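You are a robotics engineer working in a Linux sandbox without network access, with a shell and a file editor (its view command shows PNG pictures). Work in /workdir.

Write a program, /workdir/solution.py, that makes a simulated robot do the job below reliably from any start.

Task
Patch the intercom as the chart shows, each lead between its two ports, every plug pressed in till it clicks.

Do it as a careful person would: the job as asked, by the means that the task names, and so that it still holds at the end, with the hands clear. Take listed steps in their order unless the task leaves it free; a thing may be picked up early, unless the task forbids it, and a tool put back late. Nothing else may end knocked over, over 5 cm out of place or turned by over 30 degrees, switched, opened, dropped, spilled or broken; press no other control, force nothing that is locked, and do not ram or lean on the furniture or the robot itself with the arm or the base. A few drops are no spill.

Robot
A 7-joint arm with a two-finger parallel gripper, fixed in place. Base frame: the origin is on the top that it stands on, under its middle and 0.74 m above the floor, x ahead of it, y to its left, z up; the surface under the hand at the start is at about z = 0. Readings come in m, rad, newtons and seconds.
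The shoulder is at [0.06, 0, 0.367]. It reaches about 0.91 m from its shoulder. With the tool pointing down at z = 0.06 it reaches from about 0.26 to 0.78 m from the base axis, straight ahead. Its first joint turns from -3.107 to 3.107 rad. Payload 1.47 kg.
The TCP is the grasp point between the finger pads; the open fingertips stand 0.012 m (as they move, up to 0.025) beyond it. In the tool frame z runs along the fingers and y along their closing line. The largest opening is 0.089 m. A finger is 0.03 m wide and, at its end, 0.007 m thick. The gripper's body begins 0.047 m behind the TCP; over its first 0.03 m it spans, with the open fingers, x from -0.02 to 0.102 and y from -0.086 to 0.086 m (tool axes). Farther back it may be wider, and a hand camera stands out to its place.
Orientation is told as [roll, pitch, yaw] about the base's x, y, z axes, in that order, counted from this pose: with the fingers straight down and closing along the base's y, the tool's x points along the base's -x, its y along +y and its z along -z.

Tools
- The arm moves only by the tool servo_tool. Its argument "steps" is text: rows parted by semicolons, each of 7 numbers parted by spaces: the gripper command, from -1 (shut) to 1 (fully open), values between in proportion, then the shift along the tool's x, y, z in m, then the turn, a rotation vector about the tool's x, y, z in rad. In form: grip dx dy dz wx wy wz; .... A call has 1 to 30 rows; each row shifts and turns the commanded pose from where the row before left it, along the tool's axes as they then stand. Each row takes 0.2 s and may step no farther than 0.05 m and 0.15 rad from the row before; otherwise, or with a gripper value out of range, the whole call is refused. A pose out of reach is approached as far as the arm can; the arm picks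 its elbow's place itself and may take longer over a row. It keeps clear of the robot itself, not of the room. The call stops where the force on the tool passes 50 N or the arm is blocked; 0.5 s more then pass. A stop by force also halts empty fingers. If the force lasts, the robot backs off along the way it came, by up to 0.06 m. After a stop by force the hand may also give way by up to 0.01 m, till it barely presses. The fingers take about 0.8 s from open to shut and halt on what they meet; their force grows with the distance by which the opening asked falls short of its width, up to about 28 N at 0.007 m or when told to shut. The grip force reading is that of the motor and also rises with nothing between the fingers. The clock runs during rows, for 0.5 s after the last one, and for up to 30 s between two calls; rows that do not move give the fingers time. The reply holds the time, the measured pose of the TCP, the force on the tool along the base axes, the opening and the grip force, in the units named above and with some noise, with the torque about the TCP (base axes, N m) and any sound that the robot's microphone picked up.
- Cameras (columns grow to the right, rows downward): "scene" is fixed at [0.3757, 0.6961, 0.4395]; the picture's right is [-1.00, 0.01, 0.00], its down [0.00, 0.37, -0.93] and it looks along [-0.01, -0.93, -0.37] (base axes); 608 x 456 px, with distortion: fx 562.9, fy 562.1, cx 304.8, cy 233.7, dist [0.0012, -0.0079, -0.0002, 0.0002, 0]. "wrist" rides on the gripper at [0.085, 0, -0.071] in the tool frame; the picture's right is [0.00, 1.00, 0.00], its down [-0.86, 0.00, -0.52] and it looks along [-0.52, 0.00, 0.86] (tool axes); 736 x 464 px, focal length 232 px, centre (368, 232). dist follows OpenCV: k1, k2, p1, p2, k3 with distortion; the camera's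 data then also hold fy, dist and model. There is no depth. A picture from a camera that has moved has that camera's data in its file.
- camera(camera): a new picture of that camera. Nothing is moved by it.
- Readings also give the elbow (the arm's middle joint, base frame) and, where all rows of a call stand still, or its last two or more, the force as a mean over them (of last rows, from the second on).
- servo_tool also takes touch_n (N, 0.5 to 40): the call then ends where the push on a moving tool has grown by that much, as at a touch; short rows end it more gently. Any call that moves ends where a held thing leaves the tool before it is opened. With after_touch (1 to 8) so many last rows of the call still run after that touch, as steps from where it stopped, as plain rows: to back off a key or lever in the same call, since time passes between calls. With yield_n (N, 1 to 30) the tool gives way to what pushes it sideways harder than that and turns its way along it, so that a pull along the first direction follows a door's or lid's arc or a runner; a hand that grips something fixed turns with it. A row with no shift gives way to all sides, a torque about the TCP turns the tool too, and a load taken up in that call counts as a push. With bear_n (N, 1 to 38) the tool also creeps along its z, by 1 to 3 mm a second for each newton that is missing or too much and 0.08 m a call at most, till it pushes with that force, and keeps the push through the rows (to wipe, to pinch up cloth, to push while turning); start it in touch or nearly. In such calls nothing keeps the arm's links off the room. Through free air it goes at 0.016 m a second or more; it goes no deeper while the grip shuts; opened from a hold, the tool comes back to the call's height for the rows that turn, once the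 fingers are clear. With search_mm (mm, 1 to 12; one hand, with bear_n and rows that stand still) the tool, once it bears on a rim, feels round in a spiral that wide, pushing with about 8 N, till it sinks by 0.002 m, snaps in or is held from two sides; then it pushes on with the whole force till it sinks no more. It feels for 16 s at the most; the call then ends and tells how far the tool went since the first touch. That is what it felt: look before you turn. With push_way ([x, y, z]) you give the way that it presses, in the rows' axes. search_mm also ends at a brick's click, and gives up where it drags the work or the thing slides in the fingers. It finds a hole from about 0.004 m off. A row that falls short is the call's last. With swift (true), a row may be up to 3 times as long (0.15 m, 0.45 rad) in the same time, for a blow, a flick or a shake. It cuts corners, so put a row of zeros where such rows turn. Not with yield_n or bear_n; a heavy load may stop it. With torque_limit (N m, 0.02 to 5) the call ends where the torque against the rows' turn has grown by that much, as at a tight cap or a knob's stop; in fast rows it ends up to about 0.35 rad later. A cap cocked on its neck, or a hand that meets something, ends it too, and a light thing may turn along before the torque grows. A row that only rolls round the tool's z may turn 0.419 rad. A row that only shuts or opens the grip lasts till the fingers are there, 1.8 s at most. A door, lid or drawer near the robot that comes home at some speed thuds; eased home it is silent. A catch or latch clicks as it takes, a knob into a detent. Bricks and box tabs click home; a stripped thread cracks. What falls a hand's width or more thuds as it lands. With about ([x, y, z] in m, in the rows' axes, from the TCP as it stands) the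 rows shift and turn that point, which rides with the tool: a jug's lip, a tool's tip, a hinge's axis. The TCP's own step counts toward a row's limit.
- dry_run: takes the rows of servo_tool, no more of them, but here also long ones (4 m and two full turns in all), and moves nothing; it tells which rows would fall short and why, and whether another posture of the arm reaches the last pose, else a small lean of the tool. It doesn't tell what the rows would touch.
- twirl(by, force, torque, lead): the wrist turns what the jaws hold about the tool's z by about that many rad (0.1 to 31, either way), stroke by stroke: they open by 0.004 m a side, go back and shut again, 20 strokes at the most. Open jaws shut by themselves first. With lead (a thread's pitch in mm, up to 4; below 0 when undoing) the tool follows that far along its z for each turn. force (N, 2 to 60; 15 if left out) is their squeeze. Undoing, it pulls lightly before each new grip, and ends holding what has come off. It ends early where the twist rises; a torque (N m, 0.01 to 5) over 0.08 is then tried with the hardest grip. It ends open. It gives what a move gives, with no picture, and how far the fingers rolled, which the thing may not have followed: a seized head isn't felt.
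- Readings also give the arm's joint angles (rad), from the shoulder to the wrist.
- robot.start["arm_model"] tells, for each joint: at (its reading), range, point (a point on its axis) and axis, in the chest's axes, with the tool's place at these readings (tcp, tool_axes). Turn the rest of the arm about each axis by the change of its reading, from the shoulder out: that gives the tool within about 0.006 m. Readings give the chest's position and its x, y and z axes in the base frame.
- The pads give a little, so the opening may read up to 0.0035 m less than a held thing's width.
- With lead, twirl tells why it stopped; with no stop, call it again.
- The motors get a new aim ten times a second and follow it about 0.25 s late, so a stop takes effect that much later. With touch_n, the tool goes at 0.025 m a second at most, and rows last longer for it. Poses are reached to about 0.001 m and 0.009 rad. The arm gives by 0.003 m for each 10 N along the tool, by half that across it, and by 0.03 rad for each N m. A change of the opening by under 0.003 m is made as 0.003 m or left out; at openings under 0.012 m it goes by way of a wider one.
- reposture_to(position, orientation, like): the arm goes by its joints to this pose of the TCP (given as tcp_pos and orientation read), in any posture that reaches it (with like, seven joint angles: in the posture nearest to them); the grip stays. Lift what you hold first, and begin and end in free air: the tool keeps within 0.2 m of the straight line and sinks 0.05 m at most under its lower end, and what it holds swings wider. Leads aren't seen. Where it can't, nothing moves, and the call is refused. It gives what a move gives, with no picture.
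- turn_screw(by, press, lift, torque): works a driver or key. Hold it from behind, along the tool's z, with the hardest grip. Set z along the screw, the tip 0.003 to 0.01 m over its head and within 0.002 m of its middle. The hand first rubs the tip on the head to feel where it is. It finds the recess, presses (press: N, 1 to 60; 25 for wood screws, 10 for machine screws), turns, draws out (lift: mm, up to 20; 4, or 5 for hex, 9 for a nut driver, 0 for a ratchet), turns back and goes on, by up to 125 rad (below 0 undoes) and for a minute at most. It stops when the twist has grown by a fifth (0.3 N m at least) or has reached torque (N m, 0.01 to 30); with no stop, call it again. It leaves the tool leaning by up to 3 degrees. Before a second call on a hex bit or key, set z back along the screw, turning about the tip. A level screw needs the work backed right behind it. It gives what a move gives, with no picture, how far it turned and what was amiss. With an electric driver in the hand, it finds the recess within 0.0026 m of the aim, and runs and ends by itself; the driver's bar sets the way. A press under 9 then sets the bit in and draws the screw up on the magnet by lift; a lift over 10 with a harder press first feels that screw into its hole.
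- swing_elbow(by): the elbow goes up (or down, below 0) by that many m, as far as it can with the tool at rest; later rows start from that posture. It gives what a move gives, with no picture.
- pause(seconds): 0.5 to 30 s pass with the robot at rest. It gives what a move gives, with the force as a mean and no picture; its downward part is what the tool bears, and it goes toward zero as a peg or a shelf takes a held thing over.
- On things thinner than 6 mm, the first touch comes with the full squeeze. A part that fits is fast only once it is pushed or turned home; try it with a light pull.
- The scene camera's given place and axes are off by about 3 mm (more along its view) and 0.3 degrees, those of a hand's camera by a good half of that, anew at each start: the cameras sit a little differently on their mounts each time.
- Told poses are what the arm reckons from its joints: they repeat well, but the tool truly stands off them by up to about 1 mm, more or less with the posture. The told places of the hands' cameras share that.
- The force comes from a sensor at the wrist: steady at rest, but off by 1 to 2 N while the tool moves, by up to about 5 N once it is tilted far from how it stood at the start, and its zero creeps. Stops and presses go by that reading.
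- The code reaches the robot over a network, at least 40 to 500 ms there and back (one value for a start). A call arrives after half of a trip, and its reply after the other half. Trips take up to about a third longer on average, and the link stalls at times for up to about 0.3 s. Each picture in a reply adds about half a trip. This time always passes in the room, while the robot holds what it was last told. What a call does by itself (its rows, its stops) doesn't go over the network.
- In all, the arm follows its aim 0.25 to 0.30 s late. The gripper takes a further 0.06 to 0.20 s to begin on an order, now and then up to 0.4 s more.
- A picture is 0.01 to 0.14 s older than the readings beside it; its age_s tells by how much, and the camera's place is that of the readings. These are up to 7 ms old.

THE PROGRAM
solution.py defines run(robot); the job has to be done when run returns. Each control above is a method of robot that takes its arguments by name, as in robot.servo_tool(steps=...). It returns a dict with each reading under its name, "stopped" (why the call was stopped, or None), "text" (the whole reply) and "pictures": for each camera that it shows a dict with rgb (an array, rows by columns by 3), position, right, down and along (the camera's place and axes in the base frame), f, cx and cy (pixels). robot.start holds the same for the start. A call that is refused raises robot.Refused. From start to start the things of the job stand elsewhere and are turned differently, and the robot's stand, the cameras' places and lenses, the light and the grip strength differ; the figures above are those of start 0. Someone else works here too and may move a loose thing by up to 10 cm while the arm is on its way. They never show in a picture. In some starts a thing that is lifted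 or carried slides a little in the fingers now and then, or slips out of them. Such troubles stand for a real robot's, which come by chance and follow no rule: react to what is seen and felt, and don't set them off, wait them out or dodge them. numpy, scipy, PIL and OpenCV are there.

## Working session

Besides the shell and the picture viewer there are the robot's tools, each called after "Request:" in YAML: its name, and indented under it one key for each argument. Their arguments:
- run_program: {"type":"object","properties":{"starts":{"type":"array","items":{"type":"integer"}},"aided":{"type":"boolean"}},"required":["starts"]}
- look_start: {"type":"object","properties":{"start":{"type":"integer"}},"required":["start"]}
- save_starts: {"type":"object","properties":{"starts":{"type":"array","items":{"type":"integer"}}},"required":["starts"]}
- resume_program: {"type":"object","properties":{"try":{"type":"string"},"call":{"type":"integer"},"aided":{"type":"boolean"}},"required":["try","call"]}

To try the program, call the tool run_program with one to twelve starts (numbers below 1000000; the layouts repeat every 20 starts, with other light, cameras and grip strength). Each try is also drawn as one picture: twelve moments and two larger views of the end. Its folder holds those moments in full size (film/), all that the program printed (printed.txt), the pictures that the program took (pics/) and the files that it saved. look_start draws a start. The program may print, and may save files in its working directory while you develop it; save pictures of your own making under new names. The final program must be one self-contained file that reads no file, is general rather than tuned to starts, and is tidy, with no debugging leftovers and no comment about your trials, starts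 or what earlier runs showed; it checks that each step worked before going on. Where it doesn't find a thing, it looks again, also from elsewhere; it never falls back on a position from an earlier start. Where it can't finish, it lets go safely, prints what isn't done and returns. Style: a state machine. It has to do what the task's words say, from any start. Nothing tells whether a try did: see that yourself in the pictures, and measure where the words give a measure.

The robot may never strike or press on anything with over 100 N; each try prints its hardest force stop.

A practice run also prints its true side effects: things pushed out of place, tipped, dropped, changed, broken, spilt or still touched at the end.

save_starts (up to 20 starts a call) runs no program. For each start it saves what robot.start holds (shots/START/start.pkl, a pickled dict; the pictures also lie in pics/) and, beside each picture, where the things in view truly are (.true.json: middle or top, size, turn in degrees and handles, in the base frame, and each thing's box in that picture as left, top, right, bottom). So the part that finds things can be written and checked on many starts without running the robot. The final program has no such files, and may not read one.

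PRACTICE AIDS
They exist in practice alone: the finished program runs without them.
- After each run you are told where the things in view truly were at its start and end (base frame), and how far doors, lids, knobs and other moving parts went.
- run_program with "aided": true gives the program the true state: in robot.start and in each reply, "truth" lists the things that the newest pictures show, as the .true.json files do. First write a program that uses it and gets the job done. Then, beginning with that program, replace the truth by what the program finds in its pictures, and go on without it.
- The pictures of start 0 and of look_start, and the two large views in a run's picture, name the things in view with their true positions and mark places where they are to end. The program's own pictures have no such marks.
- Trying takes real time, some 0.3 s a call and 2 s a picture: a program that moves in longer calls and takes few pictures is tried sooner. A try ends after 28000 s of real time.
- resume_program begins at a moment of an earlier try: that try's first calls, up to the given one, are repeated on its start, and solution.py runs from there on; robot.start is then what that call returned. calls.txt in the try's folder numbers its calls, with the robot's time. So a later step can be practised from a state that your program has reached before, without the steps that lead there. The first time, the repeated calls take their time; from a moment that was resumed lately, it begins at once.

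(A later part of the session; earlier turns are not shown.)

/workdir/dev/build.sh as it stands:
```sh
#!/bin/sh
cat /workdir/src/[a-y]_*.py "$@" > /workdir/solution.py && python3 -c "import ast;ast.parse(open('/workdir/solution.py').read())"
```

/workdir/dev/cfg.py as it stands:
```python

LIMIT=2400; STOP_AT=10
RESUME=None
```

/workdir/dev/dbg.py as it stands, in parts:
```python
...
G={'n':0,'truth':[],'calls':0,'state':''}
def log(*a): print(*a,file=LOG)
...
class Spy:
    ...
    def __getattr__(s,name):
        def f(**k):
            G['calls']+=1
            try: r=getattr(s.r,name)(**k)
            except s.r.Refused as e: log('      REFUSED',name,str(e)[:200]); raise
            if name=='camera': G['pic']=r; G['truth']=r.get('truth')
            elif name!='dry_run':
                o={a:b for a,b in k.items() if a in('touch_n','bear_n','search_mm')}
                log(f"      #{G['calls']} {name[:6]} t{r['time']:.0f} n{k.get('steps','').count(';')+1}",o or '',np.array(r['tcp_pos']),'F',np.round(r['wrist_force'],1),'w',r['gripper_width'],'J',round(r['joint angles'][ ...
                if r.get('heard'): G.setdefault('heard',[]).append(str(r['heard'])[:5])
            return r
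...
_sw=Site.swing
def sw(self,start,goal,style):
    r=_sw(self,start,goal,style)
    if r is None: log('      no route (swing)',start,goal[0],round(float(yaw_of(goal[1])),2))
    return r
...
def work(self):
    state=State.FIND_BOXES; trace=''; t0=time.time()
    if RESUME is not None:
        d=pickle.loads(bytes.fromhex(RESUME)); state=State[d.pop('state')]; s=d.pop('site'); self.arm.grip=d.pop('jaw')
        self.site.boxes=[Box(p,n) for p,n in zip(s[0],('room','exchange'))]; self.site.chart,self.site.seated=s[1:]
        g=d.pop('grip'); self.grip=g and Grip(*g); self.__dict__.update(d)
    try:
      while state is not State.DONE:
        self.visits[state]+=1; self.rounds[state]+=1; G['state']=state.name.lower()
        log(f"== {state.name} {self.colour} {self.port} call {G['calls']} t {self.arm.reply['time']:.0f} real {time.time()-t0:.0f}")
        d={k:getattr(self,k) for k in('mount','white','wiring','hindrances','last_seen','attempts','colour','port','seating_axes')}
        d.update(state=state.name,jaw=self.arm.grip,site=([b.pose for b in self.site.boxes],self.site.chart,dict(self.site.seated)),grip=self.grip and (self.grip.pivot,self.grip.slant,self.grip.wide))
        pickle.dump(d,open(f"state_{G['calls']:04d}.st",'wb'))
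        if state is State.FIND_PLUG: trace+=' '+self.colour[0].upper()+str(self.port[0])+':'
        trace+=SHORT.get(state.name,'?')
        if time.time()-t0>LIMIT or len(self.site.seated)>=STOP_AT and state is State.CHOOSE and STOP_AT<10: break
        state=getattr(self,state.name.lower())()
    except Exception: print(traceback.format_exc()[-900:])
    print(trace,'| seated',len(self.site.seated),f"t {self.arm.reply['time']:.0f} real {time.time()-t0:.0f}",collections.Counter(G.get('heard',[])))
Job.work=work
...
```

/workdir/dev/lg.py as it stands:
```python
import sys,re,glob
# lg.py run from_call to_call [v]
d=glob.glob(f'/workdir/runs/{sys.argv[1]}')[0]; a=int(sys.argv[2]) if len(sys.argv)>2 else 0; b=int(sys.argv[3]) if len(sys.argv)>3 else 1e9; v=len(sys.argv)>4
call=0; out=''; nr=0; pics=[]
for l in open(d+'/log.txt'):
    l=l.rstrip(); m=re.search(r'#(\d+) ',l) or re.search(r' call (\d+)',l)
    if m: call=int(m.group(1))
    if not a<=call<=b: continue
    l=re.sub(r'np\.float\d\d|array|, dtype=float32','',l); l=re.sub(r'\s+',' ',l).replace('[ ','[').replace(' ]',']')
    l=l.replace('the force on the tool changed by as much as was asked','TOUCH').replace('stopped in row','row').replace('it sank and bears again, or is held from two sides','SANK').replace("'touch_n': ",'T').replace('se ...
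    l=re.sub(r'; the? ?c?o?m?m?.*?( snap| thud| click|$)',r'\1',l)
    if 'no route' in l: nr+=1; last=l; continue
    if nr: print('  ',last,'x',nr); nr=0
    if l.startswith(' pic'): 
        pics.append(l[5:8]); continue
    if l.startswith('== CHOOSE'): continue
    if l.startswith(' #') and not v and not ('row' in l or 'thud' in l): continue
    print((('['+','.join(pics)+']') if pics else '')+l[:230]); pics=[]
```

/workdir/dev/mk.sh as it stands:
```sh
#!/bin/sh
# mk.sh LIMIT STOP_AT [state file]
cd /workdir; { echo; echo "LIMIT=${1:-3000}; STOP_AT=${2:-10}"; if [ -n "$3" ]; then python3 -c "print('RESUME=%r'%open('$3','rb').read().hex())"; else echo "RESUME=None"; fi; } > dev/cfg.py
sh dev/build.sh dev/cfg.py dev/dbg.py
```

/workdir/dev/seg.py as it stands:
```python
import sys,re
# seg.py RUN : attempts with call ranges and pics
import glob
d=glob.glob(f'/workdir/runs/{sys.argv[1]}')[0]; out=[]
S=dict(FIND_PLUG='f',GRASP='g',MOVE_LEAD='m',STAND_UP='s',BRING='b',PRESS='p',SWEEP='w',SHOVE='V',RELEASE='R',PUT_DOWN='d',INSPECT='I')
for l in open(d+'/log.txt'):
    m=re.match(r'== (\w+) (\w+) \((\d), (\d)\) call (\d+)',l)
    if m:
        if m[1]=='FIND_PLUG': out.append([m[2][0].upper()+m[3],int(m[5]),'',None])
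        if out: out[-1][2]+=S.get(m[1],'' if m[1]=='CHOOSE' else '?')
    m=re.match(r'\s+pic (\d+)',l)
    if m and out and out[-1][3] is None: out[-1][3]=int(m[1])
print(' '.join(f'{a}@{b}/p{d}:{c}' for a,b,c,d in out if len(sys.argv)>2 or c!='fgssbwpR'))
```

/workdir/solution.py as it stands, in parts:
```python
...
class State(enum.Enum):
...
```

```bash
cd /workdir; cat src/e_room.py; cat dev/ed.py; cat dev/t_cl.py dev/t_v.py dev/t_c.py; nproc
```

```text
# ------------------------------------------------------------------------- what the hand must avoid

STAND = [Block([-0.105, 0.043, 0.085], np.eye(3), [0.245, 0.174, 0.015]),
         Block([0.03, 0, 0.035], np.eye(3), [0.11, 0.08, 0.035])]
WALL_BEHIND = 0.33
LOOKING_OPENING = 0.03
TETHER = 0.27
# Half sizes of the space over the boxes that cables take: most of them, and their standing loops too.
CABLES, LOOPS = (0.13, 0.16, 0.115), (0.15, 0.2, 0.17)
# High postures for detours; a joint given as nan goes on as it would without the detour.
DRAWN_IN = np.array([np.nan, -0.49, 0, 2.46, 0, 1.17, np.nan])
UPPER_ARM_UPRIGHT = np.array([np.nan, 0, np.nan, 1.9, 0, 1.2, np.nan])


class Site:
    """The table and what stands on it, as far as it is known."""

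    def __init__(self, chain):
        self.chain, self.boxes, self.chart = chain, [], None
        self.seated = {}

    def chart_blocks(self):
        if self.chart is None:
            return []
        foot, axes = self.chart * [1, 1, 0], turn(self.chart[2] * UP)
        return [Block(foot + axes @ on_chart(0, 0.152), axes @ turn([0, CHART_LEAN, 0]), [0.002, 0.21, 0.153]),
                Block(foot + axes @ [0.097, 0, 0], axes, [0.097, 0.21, 0.003])]

    def opaque(self):
        return self.boxes + STAND + self.chart_blocks()[:1]

    def first_hit(self, origin, rays):
        """How far along each ray it meets the table or something opaque."""
        table = origin[2] / np.maximum(-rays[:, 2], 1e-3)
        return np.minimum.reduce([table] + [block.entry(origin, rays) for block in self.opaque()])

    def hidden(self, origin, points, slack):
        """Whether something opaque stands before each point, by more than the slack."""
        distance, rays = np.linalg.norm(points - origin, axis=1), unit(points - origin)
        return np.any([block.entry(origin, rays) < distance - slack for block in self.opaque()], 0)

    def seated_blocks(self, colour=None):
        return [Block(self.boxes[b].ports[port], self.boxes[b].axes, [0.007, 0.008, 0.038])
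                for (b, port), lead in self.seated.items() if colour in (None, lead)]

    def tall_things(self):
        """Blocks that the arm's links could touch, each with a margin."""
        if self.chart is None:
            return [(Block([0, 0, 0], np.eye(3), [2, 2, 0.27]), 0)]
        exchange = self.boxes[1]
        wall = Block(exchange.point([WALL_BEHIND + 0.2, 0, 0]), exchange.axes, [0.2, 1.5, 1.5])
        return [(self.chart_blocks()[0], 0.007), (wall, 0.005)]

    def obstacles(self, above=None):
        """Blocks with margins; with `above`, also that space over the boxes and a layer over the table."""
        found = self.tall_things() + [(block, 0.003) for block in STAND + self.chart_blocks()[1:]]
        found.append((Block(self.chain.foot + 0.27 * UP, np.eye(3), [0, 0, 0.15]), 0.066))
        for box in self.boxes:
            found += [(box, 0), (Block(box.middle * [1, 1, 0], box.axes, [0.012, 0.156, 0.007]), 0)]
        found += [(block, 0) for block in self.seated_blocks()]
        if above:
            found.append((Block([0, 0, 0], np.eye(3), [2, 2, 0.04]), 0))
            if self.boxes:
                found.append((Block(self.between_boxes(), self.boxes[0].axes, above if self.seated else (*CABLES[:2], 0.065)), 0))
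        return found

    def between_boxes(self):
        return (self.boxes[0].middle + self.boxes[1].middle) / 2 * [1, 1, 0]

    def clearance(self, positions, tools, cloud, above=None):
        """For each pose of the tool, how much room is left beyond the margins."""
        local, margins = cloud
        points = positions[:, None] + local @ tools.transpose(0, 2, 1)
        room = (points[..., 2] - np.maximum(margins - 0.002, 0)).min(1) + 0.0003
        for block, margin in self.obstacles(above):
            near = block.distance(points[:, ::8]).min(1) < margin + 0.09
            if near.any():
                room[near] = np.minimum(room[near], (block.distance(points[near]) - margins).min(1) - margin)
        return room

    def links_clear(self, joints, spare):
        """Whether the forearm and the wrist keep off everything, for rows of the joints' places."""
        links = np.stack([joints[:, 5], joints[:, 6], (joints[:, 3] + 2 * joints[:, 5]) / 3], 1)
        return np.all([block.distance(links).min(1) > min(margin, 0.035) + spare for block, margin in self.obstacles()], 0)

    def reachable(self, positions, tools, spare=0.04, style=USUAL):
        """Whether the arm reaches each pose with its links clear, and its joint angles there."""
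        angles, room, joints = self.chain.inverse(positions, tools, style)
        return (room > spare) & self.links_clear(joints, 0.06), angles

    def levels(self, pose, cloud, above=CABLES):
        """The heights, from the pose's own up, at which the hand over it is clear of the cables."""
        heights = pose[0][2] + np.arange(0, 0.3, 0.01)
        positions = np.array([[*pose[0][:2], height] for height in heights])
        return heights[self.clearance(positions, np.tile(pose[1], (len(heights), 1, 1)), cloud, above) > -0.001]

    def swing_is_clear(self, postures, cloud, above=CABLES):
        """Whether nothing is in the way of the joints going evenly from each posture to the next."""
        angles = np.vstack([np.linspace(a, b, 2 + int(np.abs((b - a) * [3, 3, 2, 2, 1, 1, 1]).max() / 0.15))
                            for a, b in zip(postures, postures[1:])])
        positions, tools, joints, _ = self.chain.forward(angles)
        allowed = min(self.clearance(positions[:1], tools[:1], cloud)[0], 0) - 0.006
        return self.links_clear(joints[1:], 0.045).all() and self.clearance(positions, tools, cloud, above).min() > allowed

    def swing(self, start, goal, style, above):
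        """Postures that take the empty hand from a posture to a pose or to over it, and where they end; or None."""
        cloud = hand_cloud(LOOKING_OPENING)
        poses = [at_height(goal, height) for height in self.levels(goal, cloud, above)[:17:4]]
        good, ends = self.reachable(*stacked(poses), 0.02, style) if poses else ([], [])
        detours = [(), ((DRAWN_IN, 0.5),), ((DRAWN_IN, 0), (DRAWN_IN, 1)), ((UPPER_ARM_UPRIGHT, 0),)]
        for _, index, number in sorted((index + 2.5 * number, index, number) for index in np.flatnonzero(good) for number in range(4)):
            postures = [np.where(np.isnan(shape), start + t * (ends[index] - start), shape) for shape, t in detours[number]]
            if self.swing_is_clear([start, *postures, ends[index]], cloud, above):
                return [*postures, ends[index]], poses[index]
        return None

    def righting(self, start, cloud):
        """Postures that end in the usual one with the hand upright, while the TCP all but stays in place; or None."""
        chain = self.chain
        position = chain.forward(start[None])[0][0]
        out = (position - chain.foot) * [1, 1, 0]
        end = position + unit(out) * max(0.24 - np.linalg.norm(out), 0)
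        goal = chain.inverse(end[None], pointing_down(bearing(out))[None])[0][0]
        goal[6] = np.clip(start[4] + start[6], -2.7, 2.7)
        count = 2 + int(np.abs(goal - start)[4:6].max() / 0.7)
        postures, there, _ = chain.settle(np.linspace(start, goal, count)[1:], [0, 1, 3], np.linspace(position, end, count)[1:])
        return list(postures) if there.all() and self.swing_is_clear([start, *postures], cloud) else None

    def crossing(self, start, goal, sweep, bulge):
        """Poses along an arc round the robot, with the hand turning by `sweep`."""
        (a, a_axes), (b, b_axes), foot = start, goal, self.chain.foot
        yaws = yaw_of(a_axes), yaw_of(b_axes)
        leans = [turn_between(pointing_down(yaw), axes) for yaw, axes in zip(yaws, (a_axes, b_axes))]
        polar = np.array([[np.linalg.norm((p - foot)[:2]), bearing(p - foot), p[2]] for p in (a, b)])
        count = 2 + int(max((np.linalg.norm(b - a) + 2 * abs(bulge)) / 0.03, abs(sweep) / 0.125,
                            np.linalg.norm(leans[1] - leans[0]) / 0.125))
        poses = []
        for t in np.linspace(0, 1, count)[1:]:
            radius, angle, z = polar[0] + t * (polar[1] - polar[0])
            poses.append((foot + (radius + bulge * np.sin(np.pi * t)) * heading(angle) + z * UP,
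                          pointing_down(yaws[0] + t * sweep) @ turn(leans[0] + t * (leans[1] - leans[0]))))
        return poses

    def carriage(self, start, goal, cloud, last_joint, anchor, extra_height):
        """Poses that take what is held up from start and across to over the goal without a touch, or None."""
        short, lifted = wrap(yaw_of(goal[1]) - yaw_of(start[1])), at_height(start, start[0][2] + 0.03)
        upright = start[0], pointing_down(yaw_of(start[1]))
        ways = grid((0, 0.03, 0.06, 0.1, 0.15, 0.22), (short, short - np.copysign(2 * np.pi, short)), (0, 0.06, -0.08), (0, 1))
        lowest = [self.levels(pose, cloud)[:1] for pose in (upright, start, goal)]
        slack = None if anchor is None else max(np.linalg.norm(start[0] - anchor) + 0.015, TETHER + 0.04)
        for more, sweep, bulge, leaning in ways[np.argsort(np.abs(ways) @ [1, 0.01, 0.5, 0.07])]:
            if not len(lowest[int(leaning)]) or not len(lowest[2]):
                continue
            heights = np.array([max(lowest[int(leaning)][0], lifted[0][2]), lowest[2][0]]) + extra_height
            heights = np.maximum(heights, heights.min() + more)
            top = at_height(start if leaning else upright, heights[0])
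            rise, across = self.crossing(lifted, top, 0, 0), self.crossing(top, at_height(goal, heights[1]), sweep, bulge)
            positions, tools = stacked(rise + across)
            if slack is not None and np.linalg.norm(positions - anchor, axis=1).max() > slack:
                continue
            if min(self.clearance(*stacked(rise), cloud).min(), self.clearance(*stacked(across), cloud, CABLES).min()) < -0.003:
                continue
            good, angles = self.reachable(positions, tools, -0.09)
            if good.all() and np.abs(np.diff(angles[:, 6], prepend=last_joint)).max() < 2.5:
                return [lifted] + rise + across
        return None

    def viewpoints(self, target, distance, half_size, now, earlier=(), toward=None, yaw=None):
        """Poses of the tool from which the camera sees the target past the fingers, the best first."""
        yaw, free = (yaw_of(now[1]), True) if yaw is None else (yaw, False)
        options = grid(np.radians(np.arange(0, 360, 30)), np.radians([36, 24, 8]),
                       yaw + np.radians([0, -30, 30, -60, 60, -90, 90, -135, 135, 180]), [1, 1.15, 1.35, 1.6, 2])
        azimuth, off, yaws, factor = options.T
        sight = np.column_stack([np.sin(off) * np.cos(yaw + azimuth), np.sin(off) * np.sin(yaw + azimuth), np.cos(off)])
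        ahead = np.arctan2(-sight[:, 0] * np.cos(yaws) - sight[:, 1] * np.sin(yaws), sight[:, 2])
        leeway = np.maximum(0.4 - half_size / (distance * factor), 0)
        lean = np.clip(0, -ahead - 0.19 - leeway, -ahead - 0.19 + leeway)
        tools = turn(yaws[:, None] * UP) @ turn(lean[:, None] * [0, 1, 0]) @ pointing_down(0)
        cameras = target + sight * distance * factor[:, None]
        positions = cameras - tools @ [0.085, 0, -0.071]
        cost = 1.5 * (factor - 1) + 0.3 * np.abs(yaws - yaw) + 0.3 * np.abs(lean) - 0.6 * off
        cost += 0.5 * np.linalg.norm(positions - now[0], axis=1)
        cost += 0.1 * free * np.abs(self.chain.roll(positions, tools) - self.chain.roll(*now))
        for position in earlier:
            cost += 2.0 * np.maximum(0, 1 - np.arccos(np.clip(sight @ unit(position - target), -1, 1))) ** 2
        if toward is not None:
            cost += 3.0 * np.linalg.norm(sight - toward, axis=1)
        for block in self.opaque():
            cost += 2.0 * np.isfinite(block.entry(target + 0.006 * sight, sight))
        cloud, order = hand_cloud(LOOKING_OPENING), np.argsort(cost)
        for chunk in np.array_split(order, len(order) // 60):
            chunk = chunk[self.clearance(positions[chunk], tools[chunk], cloud, LOOPS) > 0]
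            if len(chunk):
                for index in chunk[self.reachable(positions[chunk], tools[chunk], 0.12)[0]]:
                    yield positions[index], tools[index]


def sub(f,a,b):
    f='/workdir/src/'+f; s=open(f).read(); assert s.count(a)==1,(f,a[:80],s.count(a)); open(f,'w').write(s.replace(a,b))
def between(f,a,z,b):
    f='/workdir/src/'+f; s=open(f).read(); assert s.count(a)==1,(f,a[:80],s.count(a)); i=s.index(a); j=s.index(z,i); open(f,'w').write(s[:i]+b+s[j:])
from common import *
run=sys.argv[1]; V=pics(run,*map(int,sys.argv[2:])); col=V[0].raw['colour']; site=full_site(run,V[0])
sp=plug_spots(V,col,site); P=find_plugs(V,col,site,sp[0]); m=np.mean([p.middle for p in P],0) if P else sp[0]
t=time.time(); F=clutter(V,site,P,m,.18,.22); print(time.time()-t,{k:len(x) for k,x in F.items()},[v.position-m for v in V])
ims=[]
for v in V:
    im,pr=crop(v,m,120,2)
    for p in P: draw_plug(im,pr,p)
    ims.append(im)
for ax in (0,1):
    im=np.zeros((480,480,3),np.uint8)
    for k,x in F.items(): dots(im,(x-m)[:,[1,0] if ax==0 else [0,2]]*[-1300,-1300]+[240,240+160*ax],PAINT[k])
    for p in P: hull(im,(p.block.corners()-m)[:,[1,0] if ax==0 else [0,2]]*[-1300,-1300]+[240,240+160*ax],(255,255,255))
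    ims.append(im)
sheet(ims,3)
from common import *
run=sys.argv[1]; ns=[int(a) for a in sys.argv[2:]]
sheet([bright(v.rgb) for v in pics(run,*ns)],2)
from common import *
# t_c.py run x y z H cols n...
run=sys.argv[1]; X=np.array([float(a) for a in sys.argv[2:5]]); H=int(sys.argv[5]); cols=int(sys.argv[6]); ims=[]
for n,v in zip(sys.argv[7:],pics(run,*map(int,sys.argv[7:]))):
    im,pr=crop(v,X,H,max(1,180//H)); im=np.ascontiguousarray(im); cv2.putText(im,n,(4,16),0,.6,(255,0,255),2); ims.append(im)
sheet(ims,cols)
2
```

```bash
cd /workdir; python3 - <<'E'
s=open('dev/dbg.py').read()
s=s.replace("except s.r.Refused as e: log(","except s.r.Refused as e: G['calls']-=1; log(")
s=s.replace("def sw(self,start,goal,style):\n    r=_sw(self,start,goal,style)","def sw(self,start,goal,style,above):\n    r=_sw(self,start,goal,style,above)")
s=s.replace("'hindrances'","'hindered','one_way','unplugged'")
s=s.replace("INSPECT='I')","INSPECT='I',FEEL_LID='l',DEEPEN='D',UNPLUG='U')")
s=s.replace("if state is State.FIND_PLUG: trace+=","if state in(State.FIND_PLUG,State.UNPLUG): trace+=")
s=s.replace("    print(trace,","    print(trace.replace('fgssblwpR','+'),")
open('dev/dbg.py','w').write(s)
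s=open('dev/seg.py').read()
s=s.replace("INSPECT='I')","INSPECT='I',FEEL_LID='l',DEEPEN='D',UNPLUG='U')").replace("'fgssbwpR'","'fgssblwpR'").replace("if m[1]=='FIND_PLUG'","if m[1] in('FIND_PLUG','UNPLUG')")
open('dev/seg.py','w').write(s)
E
sh dev/mk.sh 4200 10; python3 -m pyflakes solution.py 2>/dev/null | head; python3 -c "
import importlib.util,os
os.chdir('/tmp')
s=importlib.util.spec_from_file_location('s','/workdir/solution.py');m=importlib.util.module_from_spec(s);s.loader.exec_module(m);print('ok')"
```

```text
ok
```

Request:
run_program:
  starts: [4,1,9,17]
  aided: true

```text
start 4: the program ran to its end; ended at 2448 s after 1031 calls; force stops 0; side effects: ic yellow lead is still touched; picture: runs/021_start4/film.png
truly, at the start (base frame, m): red patch lead middle [0.437, 0.109, 0.003]; red plug middle [0.332, 0.159, 0.007], turned -105.0 degrees; red plug middle [0.321, 0.118, 0.007], turned -105.0 degrees; blue patch lead middle [0.438, -0.399, 0.003]; blue plug middle [0.32, -0.407, 0.007], turned -57.0 degrees; blue plug middle [0.343, -0.442, 0.007], turned -57.0 degrees; yellow patch lead middle [0.338, 0.049, 0.003]; yellow plug middle [0.223, 0.067, 0.007], turned -89.0 degrees; yellow plug middle [0.224, 0.025, 0.007], turned -89.0 degrees; green patch lead middle [0.267, -0.588, 0.003]; green plug middle [0.178, -0.513, 0.007], turned -119.0 degrees; green plug middle [0.157, -0.55, 0.007], turned -119.0 degrees; orange patch lead middle [0.487, 0.282, 0.003]; orange plug middle [0.37, 0.284, 0.007], turned -81.0 degrees; orange plug middle [0.377, 0.243, 0.007], turned -81.0 degrees; patch chart middle [0.602, -0.238, 0.133], turned -86.0 degrees
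truly, at the end (base frame, m): red patch lead middle [0.3, -0.133, 0.066]; red plug middle [0.25, -0.199, 0.042], turned -90.0 degrees; red plug middle [0.39, -0.1, 0.067], turned -90.0 degrees; blue patch lead middle [0.321, -0.185, 0.077]; blue plug middle [0.39, -0.15, 0.067], turned -90.0 degrees; blue plug middle [0.25, -0.299, 0.042], turned -89.0 degrees; yellow patch lead middle [0.337, -0.353, 0.135]; yellow plug middle [0.275, -0.424, 0.113], turned -152.0 degrees; yellow plug middle [0.389, -0.202, 0.068], turned 90.0 degrees; green patch lead middle [0.304, -0.23, 0.13]; green plug middle [0.25, -0.25, 0.042], turned 91.0 degrees; green plug middle [0.39, -0.25, 0.067], turned -90.0 degrees; orange patch lead middle [0.426, -0.202, 0.088]; orange plug middle [0.309, -0.092, 0.028], turned -132.0 degrees; orange plug middle [0.466, -0.323, 0.025], turned 24.0 degrees; patch chart middle [0.602, -0.238, 0.133], turned -86.0 degrees
BMCCCC Y0:+ Y1:fgm Y1:fgd Y1:fgd Y1:fgd Y1:UgmI R1:fgssblwlwpR R0:fgssbllld R0:fgm R0:fgssblwlwpR O0:+ O1:fgd O1:fgm O1:fgm O1:fgm O1:fgm O1:UgmI B0:fgssblwlwlwlwlwpR B1:fgDd B1:fgd B1:fgssblwlwpR G0:fgssblwlwlwpR G1:+ Y1:fgssblwlwlwpR Y0:fgm Y0:fgDd | seated 7 t 2448 real 4253 Counter({'snap': 9, 'pop': 2})

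start 1: the program ran to its end; ended at 2459 s after 1059 calls; force stops 1, the hardest at 50 N; side effects: none; picture: runs/021_start1/film.png
truly, at the start (base frame, m): red patch lead middle [0.243, 0.538, 0.003]; red plug middle [0.126, 0.53, 0.007], turned -75.0 degrees; red plug middle [0.137, 0.489, 0.007], turned -75.0 degrees; blue patch lead middle [0.262, 0.087, 0.004]; blue plug middle [0.175, 0.072, 0.007], turned -52.0 degrees; yellow patch lead middle [0.45, 0.538, 0.003]; yellow plug middle [0.337, 0.506, 0.007], turned -64.0 degrees; yellow plug middle [0.355, 0.469, 0.007], turned -64.0 degrees; green patch lead middle [0.446, -0.074, 0.003]; green plug middle [0.326, -0.082, 0.007], turned -59.0 degrees; green plug middle [0.348, -0.118, 0.007], turned -59.0 degrees; orange patch lead middle [0.232, 0.647, 0.003]; orange plug middle [0.115, 0.636, 0.007], turned -74.0 degrees; orange plug middle [0.127, 0.596, 0.007], turned -74.0 degrees; patch chart middle [0.567, 0.161, 0.133], turned -92.0 degrees
truly, at the end (base frame, m): red patch lead middle [0.291, 0.325, 0.066]; red plug middle [0.25, 0.251, 0.042], turned 90.0 degrees; red plug middle [0.39, 0.35, 0.067], turned -88.0 degrees; blue patch lead middle [0.013, 0.339, 0.02]; blue plug middle [0.072, 0.361, 0.007], turned 12.0 degrees; blue plug middle [0.074, 0.281, 0.008], turned 95.0 degrees; yellow patch lead middle [0.426, 0.529, 0.017]; yellow plug middle [0.402, 0.48, 0.009], turned -63.0 degrees; yellow plug middle [0.373, 0.521, 0.01], turned -124.0 degrees; green patch lead middle [0.414, 0.101, 0.049]; green plug middle [0.406, -0.018, 0.01], turned -155.0 degrees; green plug middle [0.39, 0.2, 0.067], turned 89.0 degrees; orange patch lead middle [0.22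, 0.082, 0.007]; orange plug middle [0.17, 0.225, 0.007], turned 13.0 degrees; orange plug middle [0.365, 0.098, 0.013], turned -64.0 degrees; patch chart middle [0.567, 0.161, 0.133], turned -92.0 degrees
BMC B0:fgm B0:+ B1:fgd B1:fgd B1:fgm B1:fgm B1:UgmI G1:+ G0:+ R1:+ R0:fgm R0:fgDd R0:fgssblwlwlwpR Y0:fgssblwlwlwpR Y1:fgssblwpld Y1:fgm Y1:fgsd Y1:fg Y1:UgmI O0:fgssblwlwlwpR O1:fg O1:fgm O1:f O1:fg O1:UgmI G0:fg G0:fgdI G0:fgd G0:UgmI G1:fg G1:+ G0:fgm G0:f | seated 3 t 2459 real 4269 Counter({'snap': 8, 'pop': 5})

start 9: the program ran to its end; ended at 1995 s after 1026 calls; force stops 1, the hardest at 52 N; side effects: none; picture: runs/021_start9/film.png
truly, at the start (base frame, m): red patch lead middle [0.366, 0.204, 0.005]; red plug middle [0.248, 0.232, 0.007], turned -95.0 degrees; red plug middle [0.253, 0.18, 0.007], turned -90.0 degrees; blue patch lead middle [0.384, -0.334, 0.003]; blue plug middle [0.284, -0.287, 0.007], turned -78.0 degrees; blue plug middle [0.293, -0.329, 0.007], turned -78.0 degrees; yellow patch lead middle [0.366, 0.169, 0.005]; yellow plug middle [0.267, 0.103, 0.007], turned -48.0 degrees; yellow plug middle [0.3, 0.076, 0.007], turned -48.0 degrees; green patch lead middle [0.274, -0.362, 0.003]; green plug middle [0.182, -0.287, 0.007], turned -109.0 degrees; green plug middle [0.168, -0.327, 0.007], turned -109.0 degrees; orange patch lead middle [0.357, 0.279, 0.003]; orange plug middle [0.252, 0.331, 0.007], turned -106.0 degrees; orange plug middle [0.241, 0.291, 0.007], turned -106.0 degrees; patch chart middle [0.521, -0.177, 0.133], turned -80.0 degrees
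truly, at the end (base frame, m): red patch lead middle [0.225, 0.014, 0.035]; red plug middle [0.195, 0.184, 0.011], turned -163.0 degrees; red plug middle [0.2, -0.1, 0.043], turned 91.0 degrees; blue patch lead middle [0.274, -0.147, 0.082]; blue plug middle [0.34, -0.051, 0.069], turned -89.0 degrees; blue plug middle [0.2, -0.2, 0.042], turned 91.0 degrees; yellow patch lead middle [0.323, 0.151, 0.012]; yellow plug middle [0.206, 0.068, 0.008], turned 112.0 degrees; yellow plug middle [0.446, 0.198, 0.011], turned -48.0 degrees; green patch lead middle [0.23, -0.132, 0.041]; green plug middle [0.2, -0.15, 0.042], turned 92.0 degrees; green plug middle [0.156, -0.103, 0.038], turned 0.0 degrees; orange patch lead middle [0.294, -0.099, 0.069]; orange plug middle [0.34, -0.199, 0.067], turned -89.0 degrees; orange plug middle [0.2, -0.05, 0.042], turned 89.0 degrees
BMC G0:+ G1:fgssblwlwpR O0:+ O1:fgm O1:fgssblwlwpR B0:fgsssblwpR B1:fgm B1:+ Y0:+ R0:fg R0:fg R0:fg R0:fgssblwlwlwpR Y1:f Y1:f Y1:f Y1:UgmI G0:f G0:f G0:fgm G0:fgdI B0:+I O1:fgssblwlwlwpRI G0:UgmI G0:fgssblwlwlwllwpR G1:fgm G1:f | seated 6 t 1994 real 4205 Counter({'snap': 11, 'pop': 5})

start 17: the program ran to its end; ended at 2259 s after 1082 calls; force stops 0; side effects: ic yellow lead a is still touched; ic red lead is still touched; picture: runs/021_start17/film.png
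truly, at the start (base frame, m): red patch lead middle [0.165, 0.327, 0.003]; red plug middle [0.055, 0.366, 0.007], turned -99.0 degrees; red plug middle [0.048, 0.324, 0.007], turned -99.0 degrees; blue patch lead middle [0.383, -0.123, 0.003]; blue plug middle [0.27, -0.119, 0.007], turned -66.0 degrees; blue plug middle [0.287, -0.157, 0.007], turned -66.0 degrees; yellow patch lead middle [0.39, 0.349, 0.003]; yellow plug middle [0.287, 0.294, 0.007], turned -51.0 degrees; yellow plug middle [0.313, 0.261, 0.007], turned -51.0 degrees; green patch lead middle [0.345, -0.269, 0.003]; orange patch lead middle [0.312, 0.508, 0.003]; orange plug middle [0.203, 0.55, 0.007], turned -101.0 degrees; orange plug middle [0.196, 0.508, 0.007], turned -101.0 degrees; patch chart middle [0.525, 0.082, 0.133], turned -85.0 degrees
truly, at the end (base frame, m): red patch lead middle [0.228, 0.182, 0.075]; red plug middle [0.2, 0.1, 0.042], turned -90.0 degrees; red plug middle [0.34, 0.2, 0.067], turned 90.0 degrees; blue patch lead middle [0.282, 0.046, 0.071]; blue plug middle [0.34, 0.149, 0.068], turned 90.0 degrees; yellow patch lead middle [0.297, 0.179, 0.121]; yellow plug middle [0.199, 0.202, 0.055], turned -90.0 degrees; yellow plug middle [0.337, 0.263, 0.022], turned -31.0 degrees; green patch lead middle [0.284, 0.097, 0.082]; green plug middle [0.2, 0.051, 0.043], turned 90.0 degrees; orange patch lead middle [0.259, 0.08, 0.084]; orange plug middle [0.2, 0.15, 0.042], turned 89.0 degrees; patch chart middle [0.525, 0.082, 0.133], turned -85.0 degrees
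BMC B0:+ B1:fgm B1:fgm B1:fgd B1:fgssblwlwpR G0:+ G1:fgm G1:fgm G1:fgssblwlwlwpR R0:fgssblwlwlwpR R1:f R1:f R1:f R1:UgmI O0:fgssblwlwlwpR O1:fgm O1:fgsd O1:+ R0:fg R0:fg R0:fgm R0:fgssblwlwlwpR R1:fgm R1:fgDd R1:fgd R1:fgssblwlwlwlwpR Y0:fg Y0:fg Y0:fg Y0:fg Y0:fg Y0:fgm Y0:fgssblwl | seated 8 t 2259 real 4201 Counter({'snap': 9, 'pop': 1})
```

```bash
cd /workdir; for s in 4 1 9 17; do python3 dev/seg.py 021_start$s; done
```

```text
Y1@78/p17:fgm Y1@102/p20:fgd Y1@125/p24:fgd Y1@147/p28:fgd Y1@172/p32:UgmI R1@194/p37:fgssblwlwpR R0@257/p44:fgssbllld R0@304/p51:fgm R0@329/p54:fgssblwlwpR O1@443/p67:fgd O1@468/p71:fgm O1@491/p75:fgm O1@516/p79:fgm O1@537/p83:fgm O1@558/p87:UgmI B0@584/p92:fgssblwlwlwlwlwpR B1@665/p102:fgDd B1@685/p106:fgd B1@703/p110:fgssblwlwpR G0@764/p117:fgssblwlwlwpR Y1@898/p131:fgssblwlwlwpR Y0@969/p139:fgm Y0@996/p144:fgDd
B0@19/p8:fgm B1@93/p18:fgd B1@122/p22:fgd B1@143/p26:fgm B1@165/p29:fgm B1@186/p33:UgmI R0@371/p56:fgm R0@395/p60:fgDd R0@419/p64:fgssblwlwlwpR Y0@496/p72:fgssblwlwlwpR Y1@563/p80:fgssblwpld Y1@628/p86:fgm Y1@650/p90:fgsd Y1@676/p95:fg Y1@689/p99:UgmI O0@716/p104:fgssblwlwlwpR O1@784/p112:fg O1@798/p116:fgm O1@818/p120:f O1@826/p123:fg O1@841/p126:UgmI G0@867/p131:fg G0@886/p137:fgdI G0@915/p145:fgd G0@936/p150:UgmI G1@960/p155:fg G0@1030/p165:fgm G0@1053/pNone:f
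G1@66/p14:fgssblwlwpR O1@174/p27:fgm O1@195/p31:fgssblwlwpR B0@264/p38:fgsssblwpR B1@327/p45:fgm R0@459/p61:fg R0@472/p65:fg R0@485/p69:fg R0@494/p73:fgssblwlwlwpR Y1@556/p81:f Y1@564/p84:f Y1@571/p87:f Y1@578/p90:UgmI G0@605/p95:f G0@646/p110:f G0@691/p125:fgm G0@719/p130:fgdI B0@754/p138:fgssblwpRI O1@824/p150:fgssblwlwlwpRI G0@898/p162:UgmI G0@925/p167:fgssblwlwlwllwpR G1@997/p177:fgm G1@1019/p180:f
B1@73/p14:fgm B1@93/p18:fgm B1@117/p22:fgd B1@138/p26:fgssblwlwpR G1@255/p39:fgm G1@278/p43:fgm G1@302/p47:fgssblwlwlwpR R0@370/p55:fgssblwlwlwpR R1@441/p63:f R1@451/p66:f R1@459/p69:f R1@466/p72:UgmI O0@492/p77:fgssblwlwlwpR O1@558/p85:fgm O1@580/p89:fgsd R0@658/p100:fg R0@674/p104:fg R0@690/p108:fgm R0@715/p112:fgssblwlwlwpR R1@788/p120:fgm R1@808/p123:fgDd R1@829/p127:fgd R1@851/p131:fgssblwlwlwlwpR Y0@928/p140:fg Y0@942/p144:fg Y0@956/p148:fg Y0@970/p152:fg Y0@985/p156:fg Y0@1000/p160:fgm Y0@1020/p163:fgssblwl
```

View /workdir/runs/021_start4/film.png

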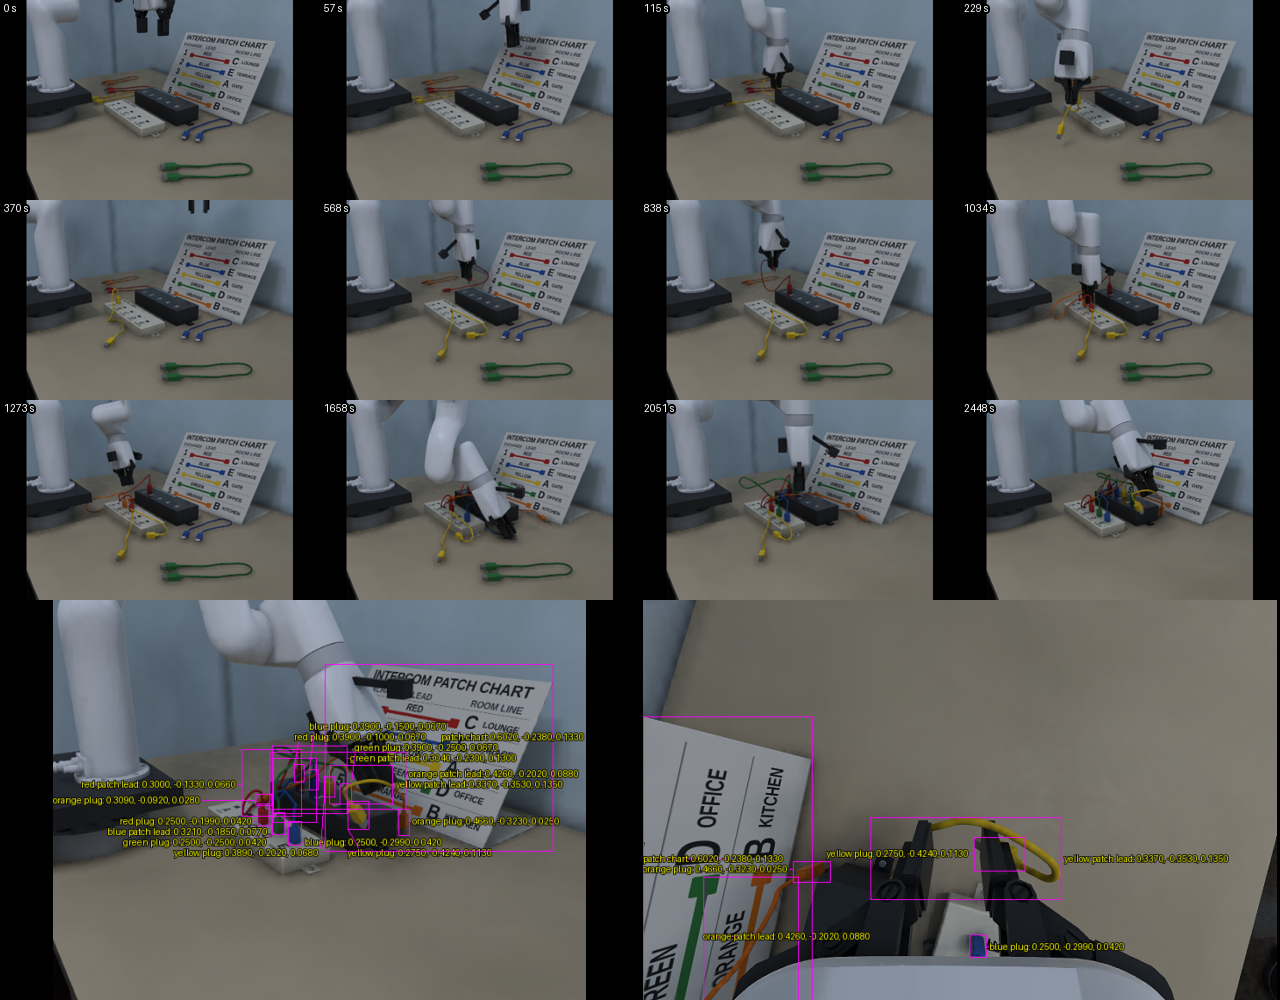

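```bash
cd /workdir; python3 dev/lg.py 021_start4 78 172 v | cut -c1-200 | head -120
```

```text
 #78 t168 n1 [0.263 -0.099 0.127] F [0.1 0.1 0.3] w 0.03 J -0.1 -0.1 -0.3
== FIND_PLUG yellow (1, 2) call 78 t 168 real 219
 #79 t172 n3 {T5} [0.263 -0.099 0.217] F [-0.4 0.1 0.] w 0.03 J -0.1 -0.1 -0.4
 #80 repost t174 n1 [0.298 0.068 0.2] F [-0.2 0.1 0.1] w 0.03 J 0.0 0.1 0.2
[017] #82 repost t178 n1 [0.225 0.135 0.167] F [-0.2 0.4 -0.2] w 0.03 J 0.0 -0.0 1.5
 #83 repost t180 n1 [0.141 0.157 0.138] F [-0.2 0.1 0.1] w 0.03 J 0.1 -0.1 2.9
[018] #85 repost t183 n1 [0.228 0.132 0.147] F [0.1 -0.1 0.2] w 0.03 J 0.1 -0.0 2.6
 #86 repost t184 n1 [0.306 0.049 0.161] F [-0.1 0.3 0.3] w 0.03 J -0.0 -0.0 2.3
[019] plug [0.158 0.017 0.007] nose [-0.85 0.52 0.] x.up 0.0 err [-0.8 -0.6 0.] 0deg [5.5 5.2 5.2] [4.5 4.2 4.6]
 grasps 0 []
 shifting 13 [(1.24, False), (1.24, False)]
== GRASP yellow (1, 2) call 87 t 184 real 239
 #88 repost t192 n1 [0.39 -0.008 0.342] F [-0.4 0.2 0.2] w 0.03 J -0.0 -0.0 1.3
 #89 repost t194 n1 [0.236 -0.03 0.207] F [-0.1 0.5 -0.4] w 0.03 J -0.0 0.1 0.2
 #90 t196 n6 [0.236 -0.029 0.098] F [-0.5 0.2 -0.1] w 0.03 J -0.0 0.2 0.2
 #91 t201 n17 {T5} [0.227 -0.024 0.035] F [-0.6 -0.3 -0.1] w 0.0181 J 0.1 0.5 -0.0
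 #92 t202 n1 [0.227 -0.024 0.035] F [-0.4 -0.2 0.] w 0.0037 J 0.1 0.5 -0.0
== MOVE_LEAD yellow (1, 2) call 92 t 202 real 253
 #93 t204 n3 {T5} [0.227 -0.024 0.05] F [-0.5 -0.2 -0.1] w 0.0037 J 0.0 0.4 0.0
 #94 t209 n4 {T5} [0.228 -0.025 0.155] F [-0.3 0. -0.4] w 0.0037 J -0.0 0.1 0.2
 #95 repost t210 n1 [0.297 -0.035 0.154] F [0. 0.3 -0.5] w 0.0037 J 0.0 0.0 0.3
 #96 t229 n25 {T5} [0.135 -0.294 0.138] F [-0.2 0.4 -0.3] w 0.0037 J -0.7 -1.0 -1.1
 #97 repost t231 n1 [0.135 -0.294 0.137] F [-0.4 0.4 -0.3] w 0.0037 J -0.0 -0.8 -1.2
 #98 t236 n4 {T5} [0.134 -0.294 0.039] F [0. 0. 0.1] w 0.0037 J -0.1 -1.6 -0.4
 #99 t238 n3 {T3} [0.134 -0.294 0.028] F [-0.4 0.1 0.7] w 0.0037 J -0.1 -1.7 -0.4 row 3: TOUCH
 #100 t239 n1 [0.134 -0.294 0.029] F [-0.3 0.2 1.4] w 0.0215 J -0.1 -1.7 -0.4
 #101 t242 n2 {T5} [0.134 -0.294 0.088] F [-0.6 0. 0.1] w 0.0215 J -0.0 -1.2 -0.9
 #102 t244 n1 [0.134 -0.294 0.088] F [-0.6 0. 0.] w 0.0296 J -0.0 -1.2 -0.9
== FIND_PLUG yellow (1, 2) call 102 t 244 real 328
 #103 t248 n3 {T5} [0.134 -0.294 0.178] F [-0.6 0.2 0.1] w 0.0296 J -0.0 -0.6 -1.4
 #104 repost t250 n1 [0.191 -0.476 0.219] F [-0.6 0.2 0.4] w 0.0296 J -0.0 0.1 -2.1
 #105 t252 n3 [0.192 -0.475 0.178] F [-0.3 0. 0.5] w 0.0296 J -0.0 0.1 -2.1
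[020] #107 repost t255 n1 [0.097 -0.254 0.162] F [-0.5 0.1 0.2] w 0.0296 J -0.0 -0.3 -1.9
[021] #109 repost t258 n1 [-0.044 -0.31 0.128] F [-0.9 0.2 0.5] w 0.0296 J -0.1 0.2 -2.8
[022] plug [0.1 -0.3 0.007] nose [-0.86 -0.51 0.] x.up 0.0 err [0.3 0.5 -1.] 0deg [5.9 5.4 5.2] [5.4 4.1 4.1]
 grasps 7 [(0.1, 0.85, 0.03, True, (0, -1)), (0.35, 0.85, 0.024, True, (0, -1))]
== GRASP yellow (1, 2) call 110 t 258 real 340
    no route (swing) [-1.911 0.127 -0.054 2.525 0.211 0.766 -2.836] [0.129 -0.283 0.086] -2.61 x 1
 #111 repost t262 n1 [0.107 -0.442 0.115] F [-0.1 0.2 0.5] w 0.0296 J 0.0 1.2 -1.5
 #112 repost t264 n1 [0.129 -0.283 0.146] F [-0.1 -0.2 -0.1] w 0.0296 J -0.0 2.2 -0.2
 #113 t266 n4 [0.129 -0.282 0.086] F [-0.4 0.4 0.] w 0.0296 J -0.0 2.1 -0.0
[023] shift [0.2 0.]
 #115 t271 n17 {T5} [0.109 -0.294 0.029] F [-0.7 0. 0.1] w 0.0296 J -0.1 1.9 0.2
 #116 t273 n1 [0.109 -0.294 0.029] F [-0.6 -0.1 -0.1] w 0.0159 J -0.1 1.9 0.2
 #117 t274 n3 {T5} [0.109 -0.294 0.044] F [-0.4 -0.2 0.1] w 0.0159 J -0.1 1.9 0.1
 #118 t278 n3 {T5} [0.108 -0.293 0.109] F [-0.1 0.2 -0.5] w 0.0159 J -0.1 2.1 -0.1
 #119 repost t280 n1 [0.11 -0.294 0.11] F [-0.4 0.3 -0.2] w 0.0159 J -0.1 1.4 0.6
 REFUSED reposture_to it found no way there; nothing moved
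 REFUSED reposture_to it found no way there; nothing moved
== PUT_DOWN yellow (1, 2) call 119 t 280 real 366
 #120 t289 n27 {T5} [0.167 -0.353 0.12] F [-0.1 0.1 -0.3] w 0.0159 J -0.1 1.8 -0.3
 REFUSED reposture_to it found no way there; nothing moved
 #121 t293 n3 {T5} [0.167 -0.353 0.04] F [-0.2 0.3 0.1] w 0.0159 J -0.2 1.5 0.2
 #122 t295 n3 {T3} [0.167 -0.353 0.029] F [-0.1 0. 1.3] w 0.0159 J -0.2 1.5 0.2
 #123 t297 n1 [0.167 -0.353 0.029] F [0.5 -0.2 2.9] w 0.0241 J -0.2 1.5 0.2
 #124 t300 n2 {T5} [0.166 -0.353 0.088] F [-0.1 0.3 -0.3] w 0.0241 J -0.2 1.7 -0.1
 #125 t301 n1 [0.166 -0.353 0.088] F [0. 0.3 0.] w 0.03 J -0.2 1.7 -0.1
== FIND_PLUG yellow (1, 2) call 125 t 301 real 399
 #126 t308 n5 {T5} [0.166 -0.353 0.218] F [0.2 0.3 -0.3] w 0.03 J -0.1 2.1 -0.7
 #127 repost t311 n1 [0.278 -0.458 0.181] F [0.2 0.3 0.1] w 0.03 J -0.0 0.1 1.1
[024] #129 repost t314 n1 [0.096 -0.282 0.178] F [-0.6 0.1 0.4] w 0.03 J -0.0 -0.0 0.8
 #130 t315 n2 [0.095 -0.282 0.138] F [-0.7 0.1 0.2] w 0.03 J -0.0 -0.0 0.8
[025] #132 repost t318 n1 [0.103 -0.377 0.149] F [-0.8 -0.1 0.4] w 0.03 J -0.1 0.1 0.2
[026] plug [0.164 -0.354 0.008] nose [-0.45 -0.89 -0.08] x.up -0.05 err [0.9 0.7 -0.5] 1deg [5.3 5.7 4.6] [4.7 5.1 3.8]
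 grasps 11 [(0.05, 0.7, 0.03, True, (0, -1)), (0.1, 0.85, 0.03, True, (0, 1))]
== GRASP yellow (1, 2) call 133 t 318 real 414
 #134 repost t323 n1 [0.18 -0.321 0.285] F [-0.4 -0.1 0.1] w 0.03 J 0.2 2.0 -0.8
 #135 t326 n11 [0.179 -0.322 0.085] F [0.1 0.8 0.] w 0.03 J 0.1 1.3 0.3
[027] shift [-0.1 0.1]
 #137 t331 n17 {T5} [0.168 -0.344 0.03] F [-0.3 0.3 0.2] w 0.03 J 0.1 1.1 0.4
 #138 t332 n1 [0.168 -0.344 0.03] F [-0.2 0.3 0.4] w 0.0159 J 0.1 1.1 0.4
 #139 t334 n3 {T5} [0.168 -0.344 0.045] F [-0.3 0.3 -0.4] w 0.0159 J 0.1 1.1 0.4
 #140 t339 n4 {T5} [0.169 -0.344 0.15] F [-0.2 -0.2 -0.1] w 0.0159 J 0.1 1.5 -0.0
 #141 repost t341 n1 [0.168 -0.343 0.151] F [-0.3 0.6 -0.1] w 0.0159 J 0.0 1.0 0.5
 REFUSED reposture_to it found no way there; nothing moved
 REFUSED reposture_to it found no way there; nothing moved
== PUT_DOWN yellow (1, 2) call 141 t 341 real 437
 #142 t352 n27 {T5} [0.11 -0.32 0.105] F [-0.1 -0.3 -0.2] w 0.0159 J -1.2 0.8 1.4
 REFUSED reposture_to it found no way there; nothing moved
 #143 t355 n2 {T5} [0.11 -0.32 0.045] F [0.2 0.2 -0.2] w 0.0159 J -1.0 0.9 1.4
 #144 t357 n3 {T3} [0.11 -0.319 0.033] F [-0.2 -0.4 0.1] w 0.0159 J -0.9 1.0 1.4
 #145 t358 n1 [0.11 -0.319 0.033] F [0. -0.5 0.1] w 0.0241 J -0.9 1.0 1.4
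 #146 t362 n2 {T5} [0.11 -0.319 0.093] F [-0.2 -0.3 -0.1] w 0.0241 J -1.1 0.8 1.4
 #147 t363 n1 [0.11 -0.319 0.093] F [-0.1 -0.4 -0.2] w 0.03 J -1.1 0.8 1.4
== FIND_PLUG yellow (1, 2) call 147 t 363 real 464
 #148 t367 n3 {T5} [0.111 -0.32 0.173] F [0.3 0. 0.1] w 0.03 J -1.5 0.7 1.3
    no route (swing) [0.646 1.119 -1.47 2.665 0.675 0.806 1.344] [0.144 -0.468 0.184] -2.85 x 1
 #149 repost t370 n1 [0.392 -0.359 0.38] F [-0.4 0. 0.6] w 0.03 J -1.4 -0.0 1.4
 #150 repost t372 n1 [0.322 -0.422 0.329] F [-0.6 -0.1 0.7] w 0.03 J -0.9 0.0 1.4
 #151 repost t374 n1 [0.233 -0.462 0.255] F [-0.3 -0.1 0.3] w 0.03 J -0.5 0.0 1.4
 #152 repost t376 n1 [0.144 -0.469 0.183] F [0.2 0.3 0.1] w 0.03 J -0.0 0.1 1.4
[028] #154 repost t378 n1 [0.074 -0.268 0.14] F [-0.5 -0.3 0.3] w 0.03 J -0.0 0.2 1.1
[029] #156 repost t381 n1 [0.212 -0.276 0.237] F [-0.3 0.1 0.3] w 0.03 J -0.0 -0.1 1.9
 #157 t383 n3 [0.212 -0.276 0.197] F [-0.1 0. 0.6] w 0.03 J -0.0 -0.1 1.9
[030] plug [0.112 -0.316 0.009] nose [-0.85 -0.51 -0.13] x.up 0.08 err [0.8 1.2 0.4] 1deg [5.4 5.3 5.3] [4.7 4.6 4.6]
 grasps 12 [(0.05, 0.7, 0.03, True, (0, -1)), (0.1, 0.85, 0.03, True, (0, 1))]
== GRASP yellow (1, 2) call 158 t 383 real 482
    no route (swing) [-1.038 -0.29 -0.007 2.752 -0.077 0.693 1.868] [0.141 -0.298 0.088] -2.6 x 1
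 #159 repost t388 n1 [0.141 -0.298 0.148] F [-0.4 -0.1 -0.3] w 0.03 J 0.0 2.2 -0.3
 #160 t390 n3 [0.141 -0.299 0.087] F [0. -0.3 0.] w 0.03 J -0.0 2.1 -0.1
[031] shift [-0.2 -0.9]
 #162 t395 n17 {T5} [0.121 -0.311 0.032] F [0.3 -0.4 -0.2] w 0.03 J -0.1 2.0 0.1
 #163 t396 n1 [0.121 -0.311 0.032] F [0.4 -0.4 0.1] w 0.0159 J -0.1 2.0 0.1
 #164 t398 n3 {T5} [0.122 -0.311 0.047] F [0.8 -0.1 -0.4] w 0.0159 J -0.1 2.0 0.0
 #165 t401 n3 {T5} [0.121 -0.312 0.112] F [0.3 -0.1 -0.3] w 0.0159 J -0.1 2.1 -0.2
 #166 repost t403 n1 [0.12 -0.311 0.112] F [0. 0.1 0.] w 0.0159 J -0.0 1.4 0.5
 REFUSED reposture_to it found no way there; nothing moved
 REFUSED reposture_to it found no way there; nothing moved
== PUT_DOWN yellow (1, 2) call 166 t 403 real 505
 #167 t412 n27 {T5} [0.166 -0.354 0.126] F [0.2 -0.1 -0.3] w 0.0159 J -0.1 1.8 -0.2
 REFUSED reposture_to it found no way there; nothing moved
 #168 t417 n3 {T5} [0.166 -0.354 0.045] F [0.3 -0.2 0.5] w 0.0159 J -0.1 1.5 0.1
 #169 t418 n3 {T3} [0.166 -0.354 0.034] F [0.2 0. 0.6] w 0.0159 J -0.1 1.5 0.2
 #170 t420 n1 [0.166 -0.354 0.034] F [0.4 -0.2 0.4] w 0.0241 J -0.1 1.5 0.2
 #171 t423 n2 {T5} [0.166 -0.354 0.093] F [-0.2 -0.4 0.1] w 0.0241 J -0.1 1.7 -0.1
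 #172 t425 n1 [0.166 -0.354 0.093] F [-0.2 -0.4 0.] w 0.03 J -0.1 1.7 -0.1
== UNPLUG yellow (1, 2) call 172 t 425 real 538
== GRASP yellow (1, 2) call 172 t 425 real 538
```

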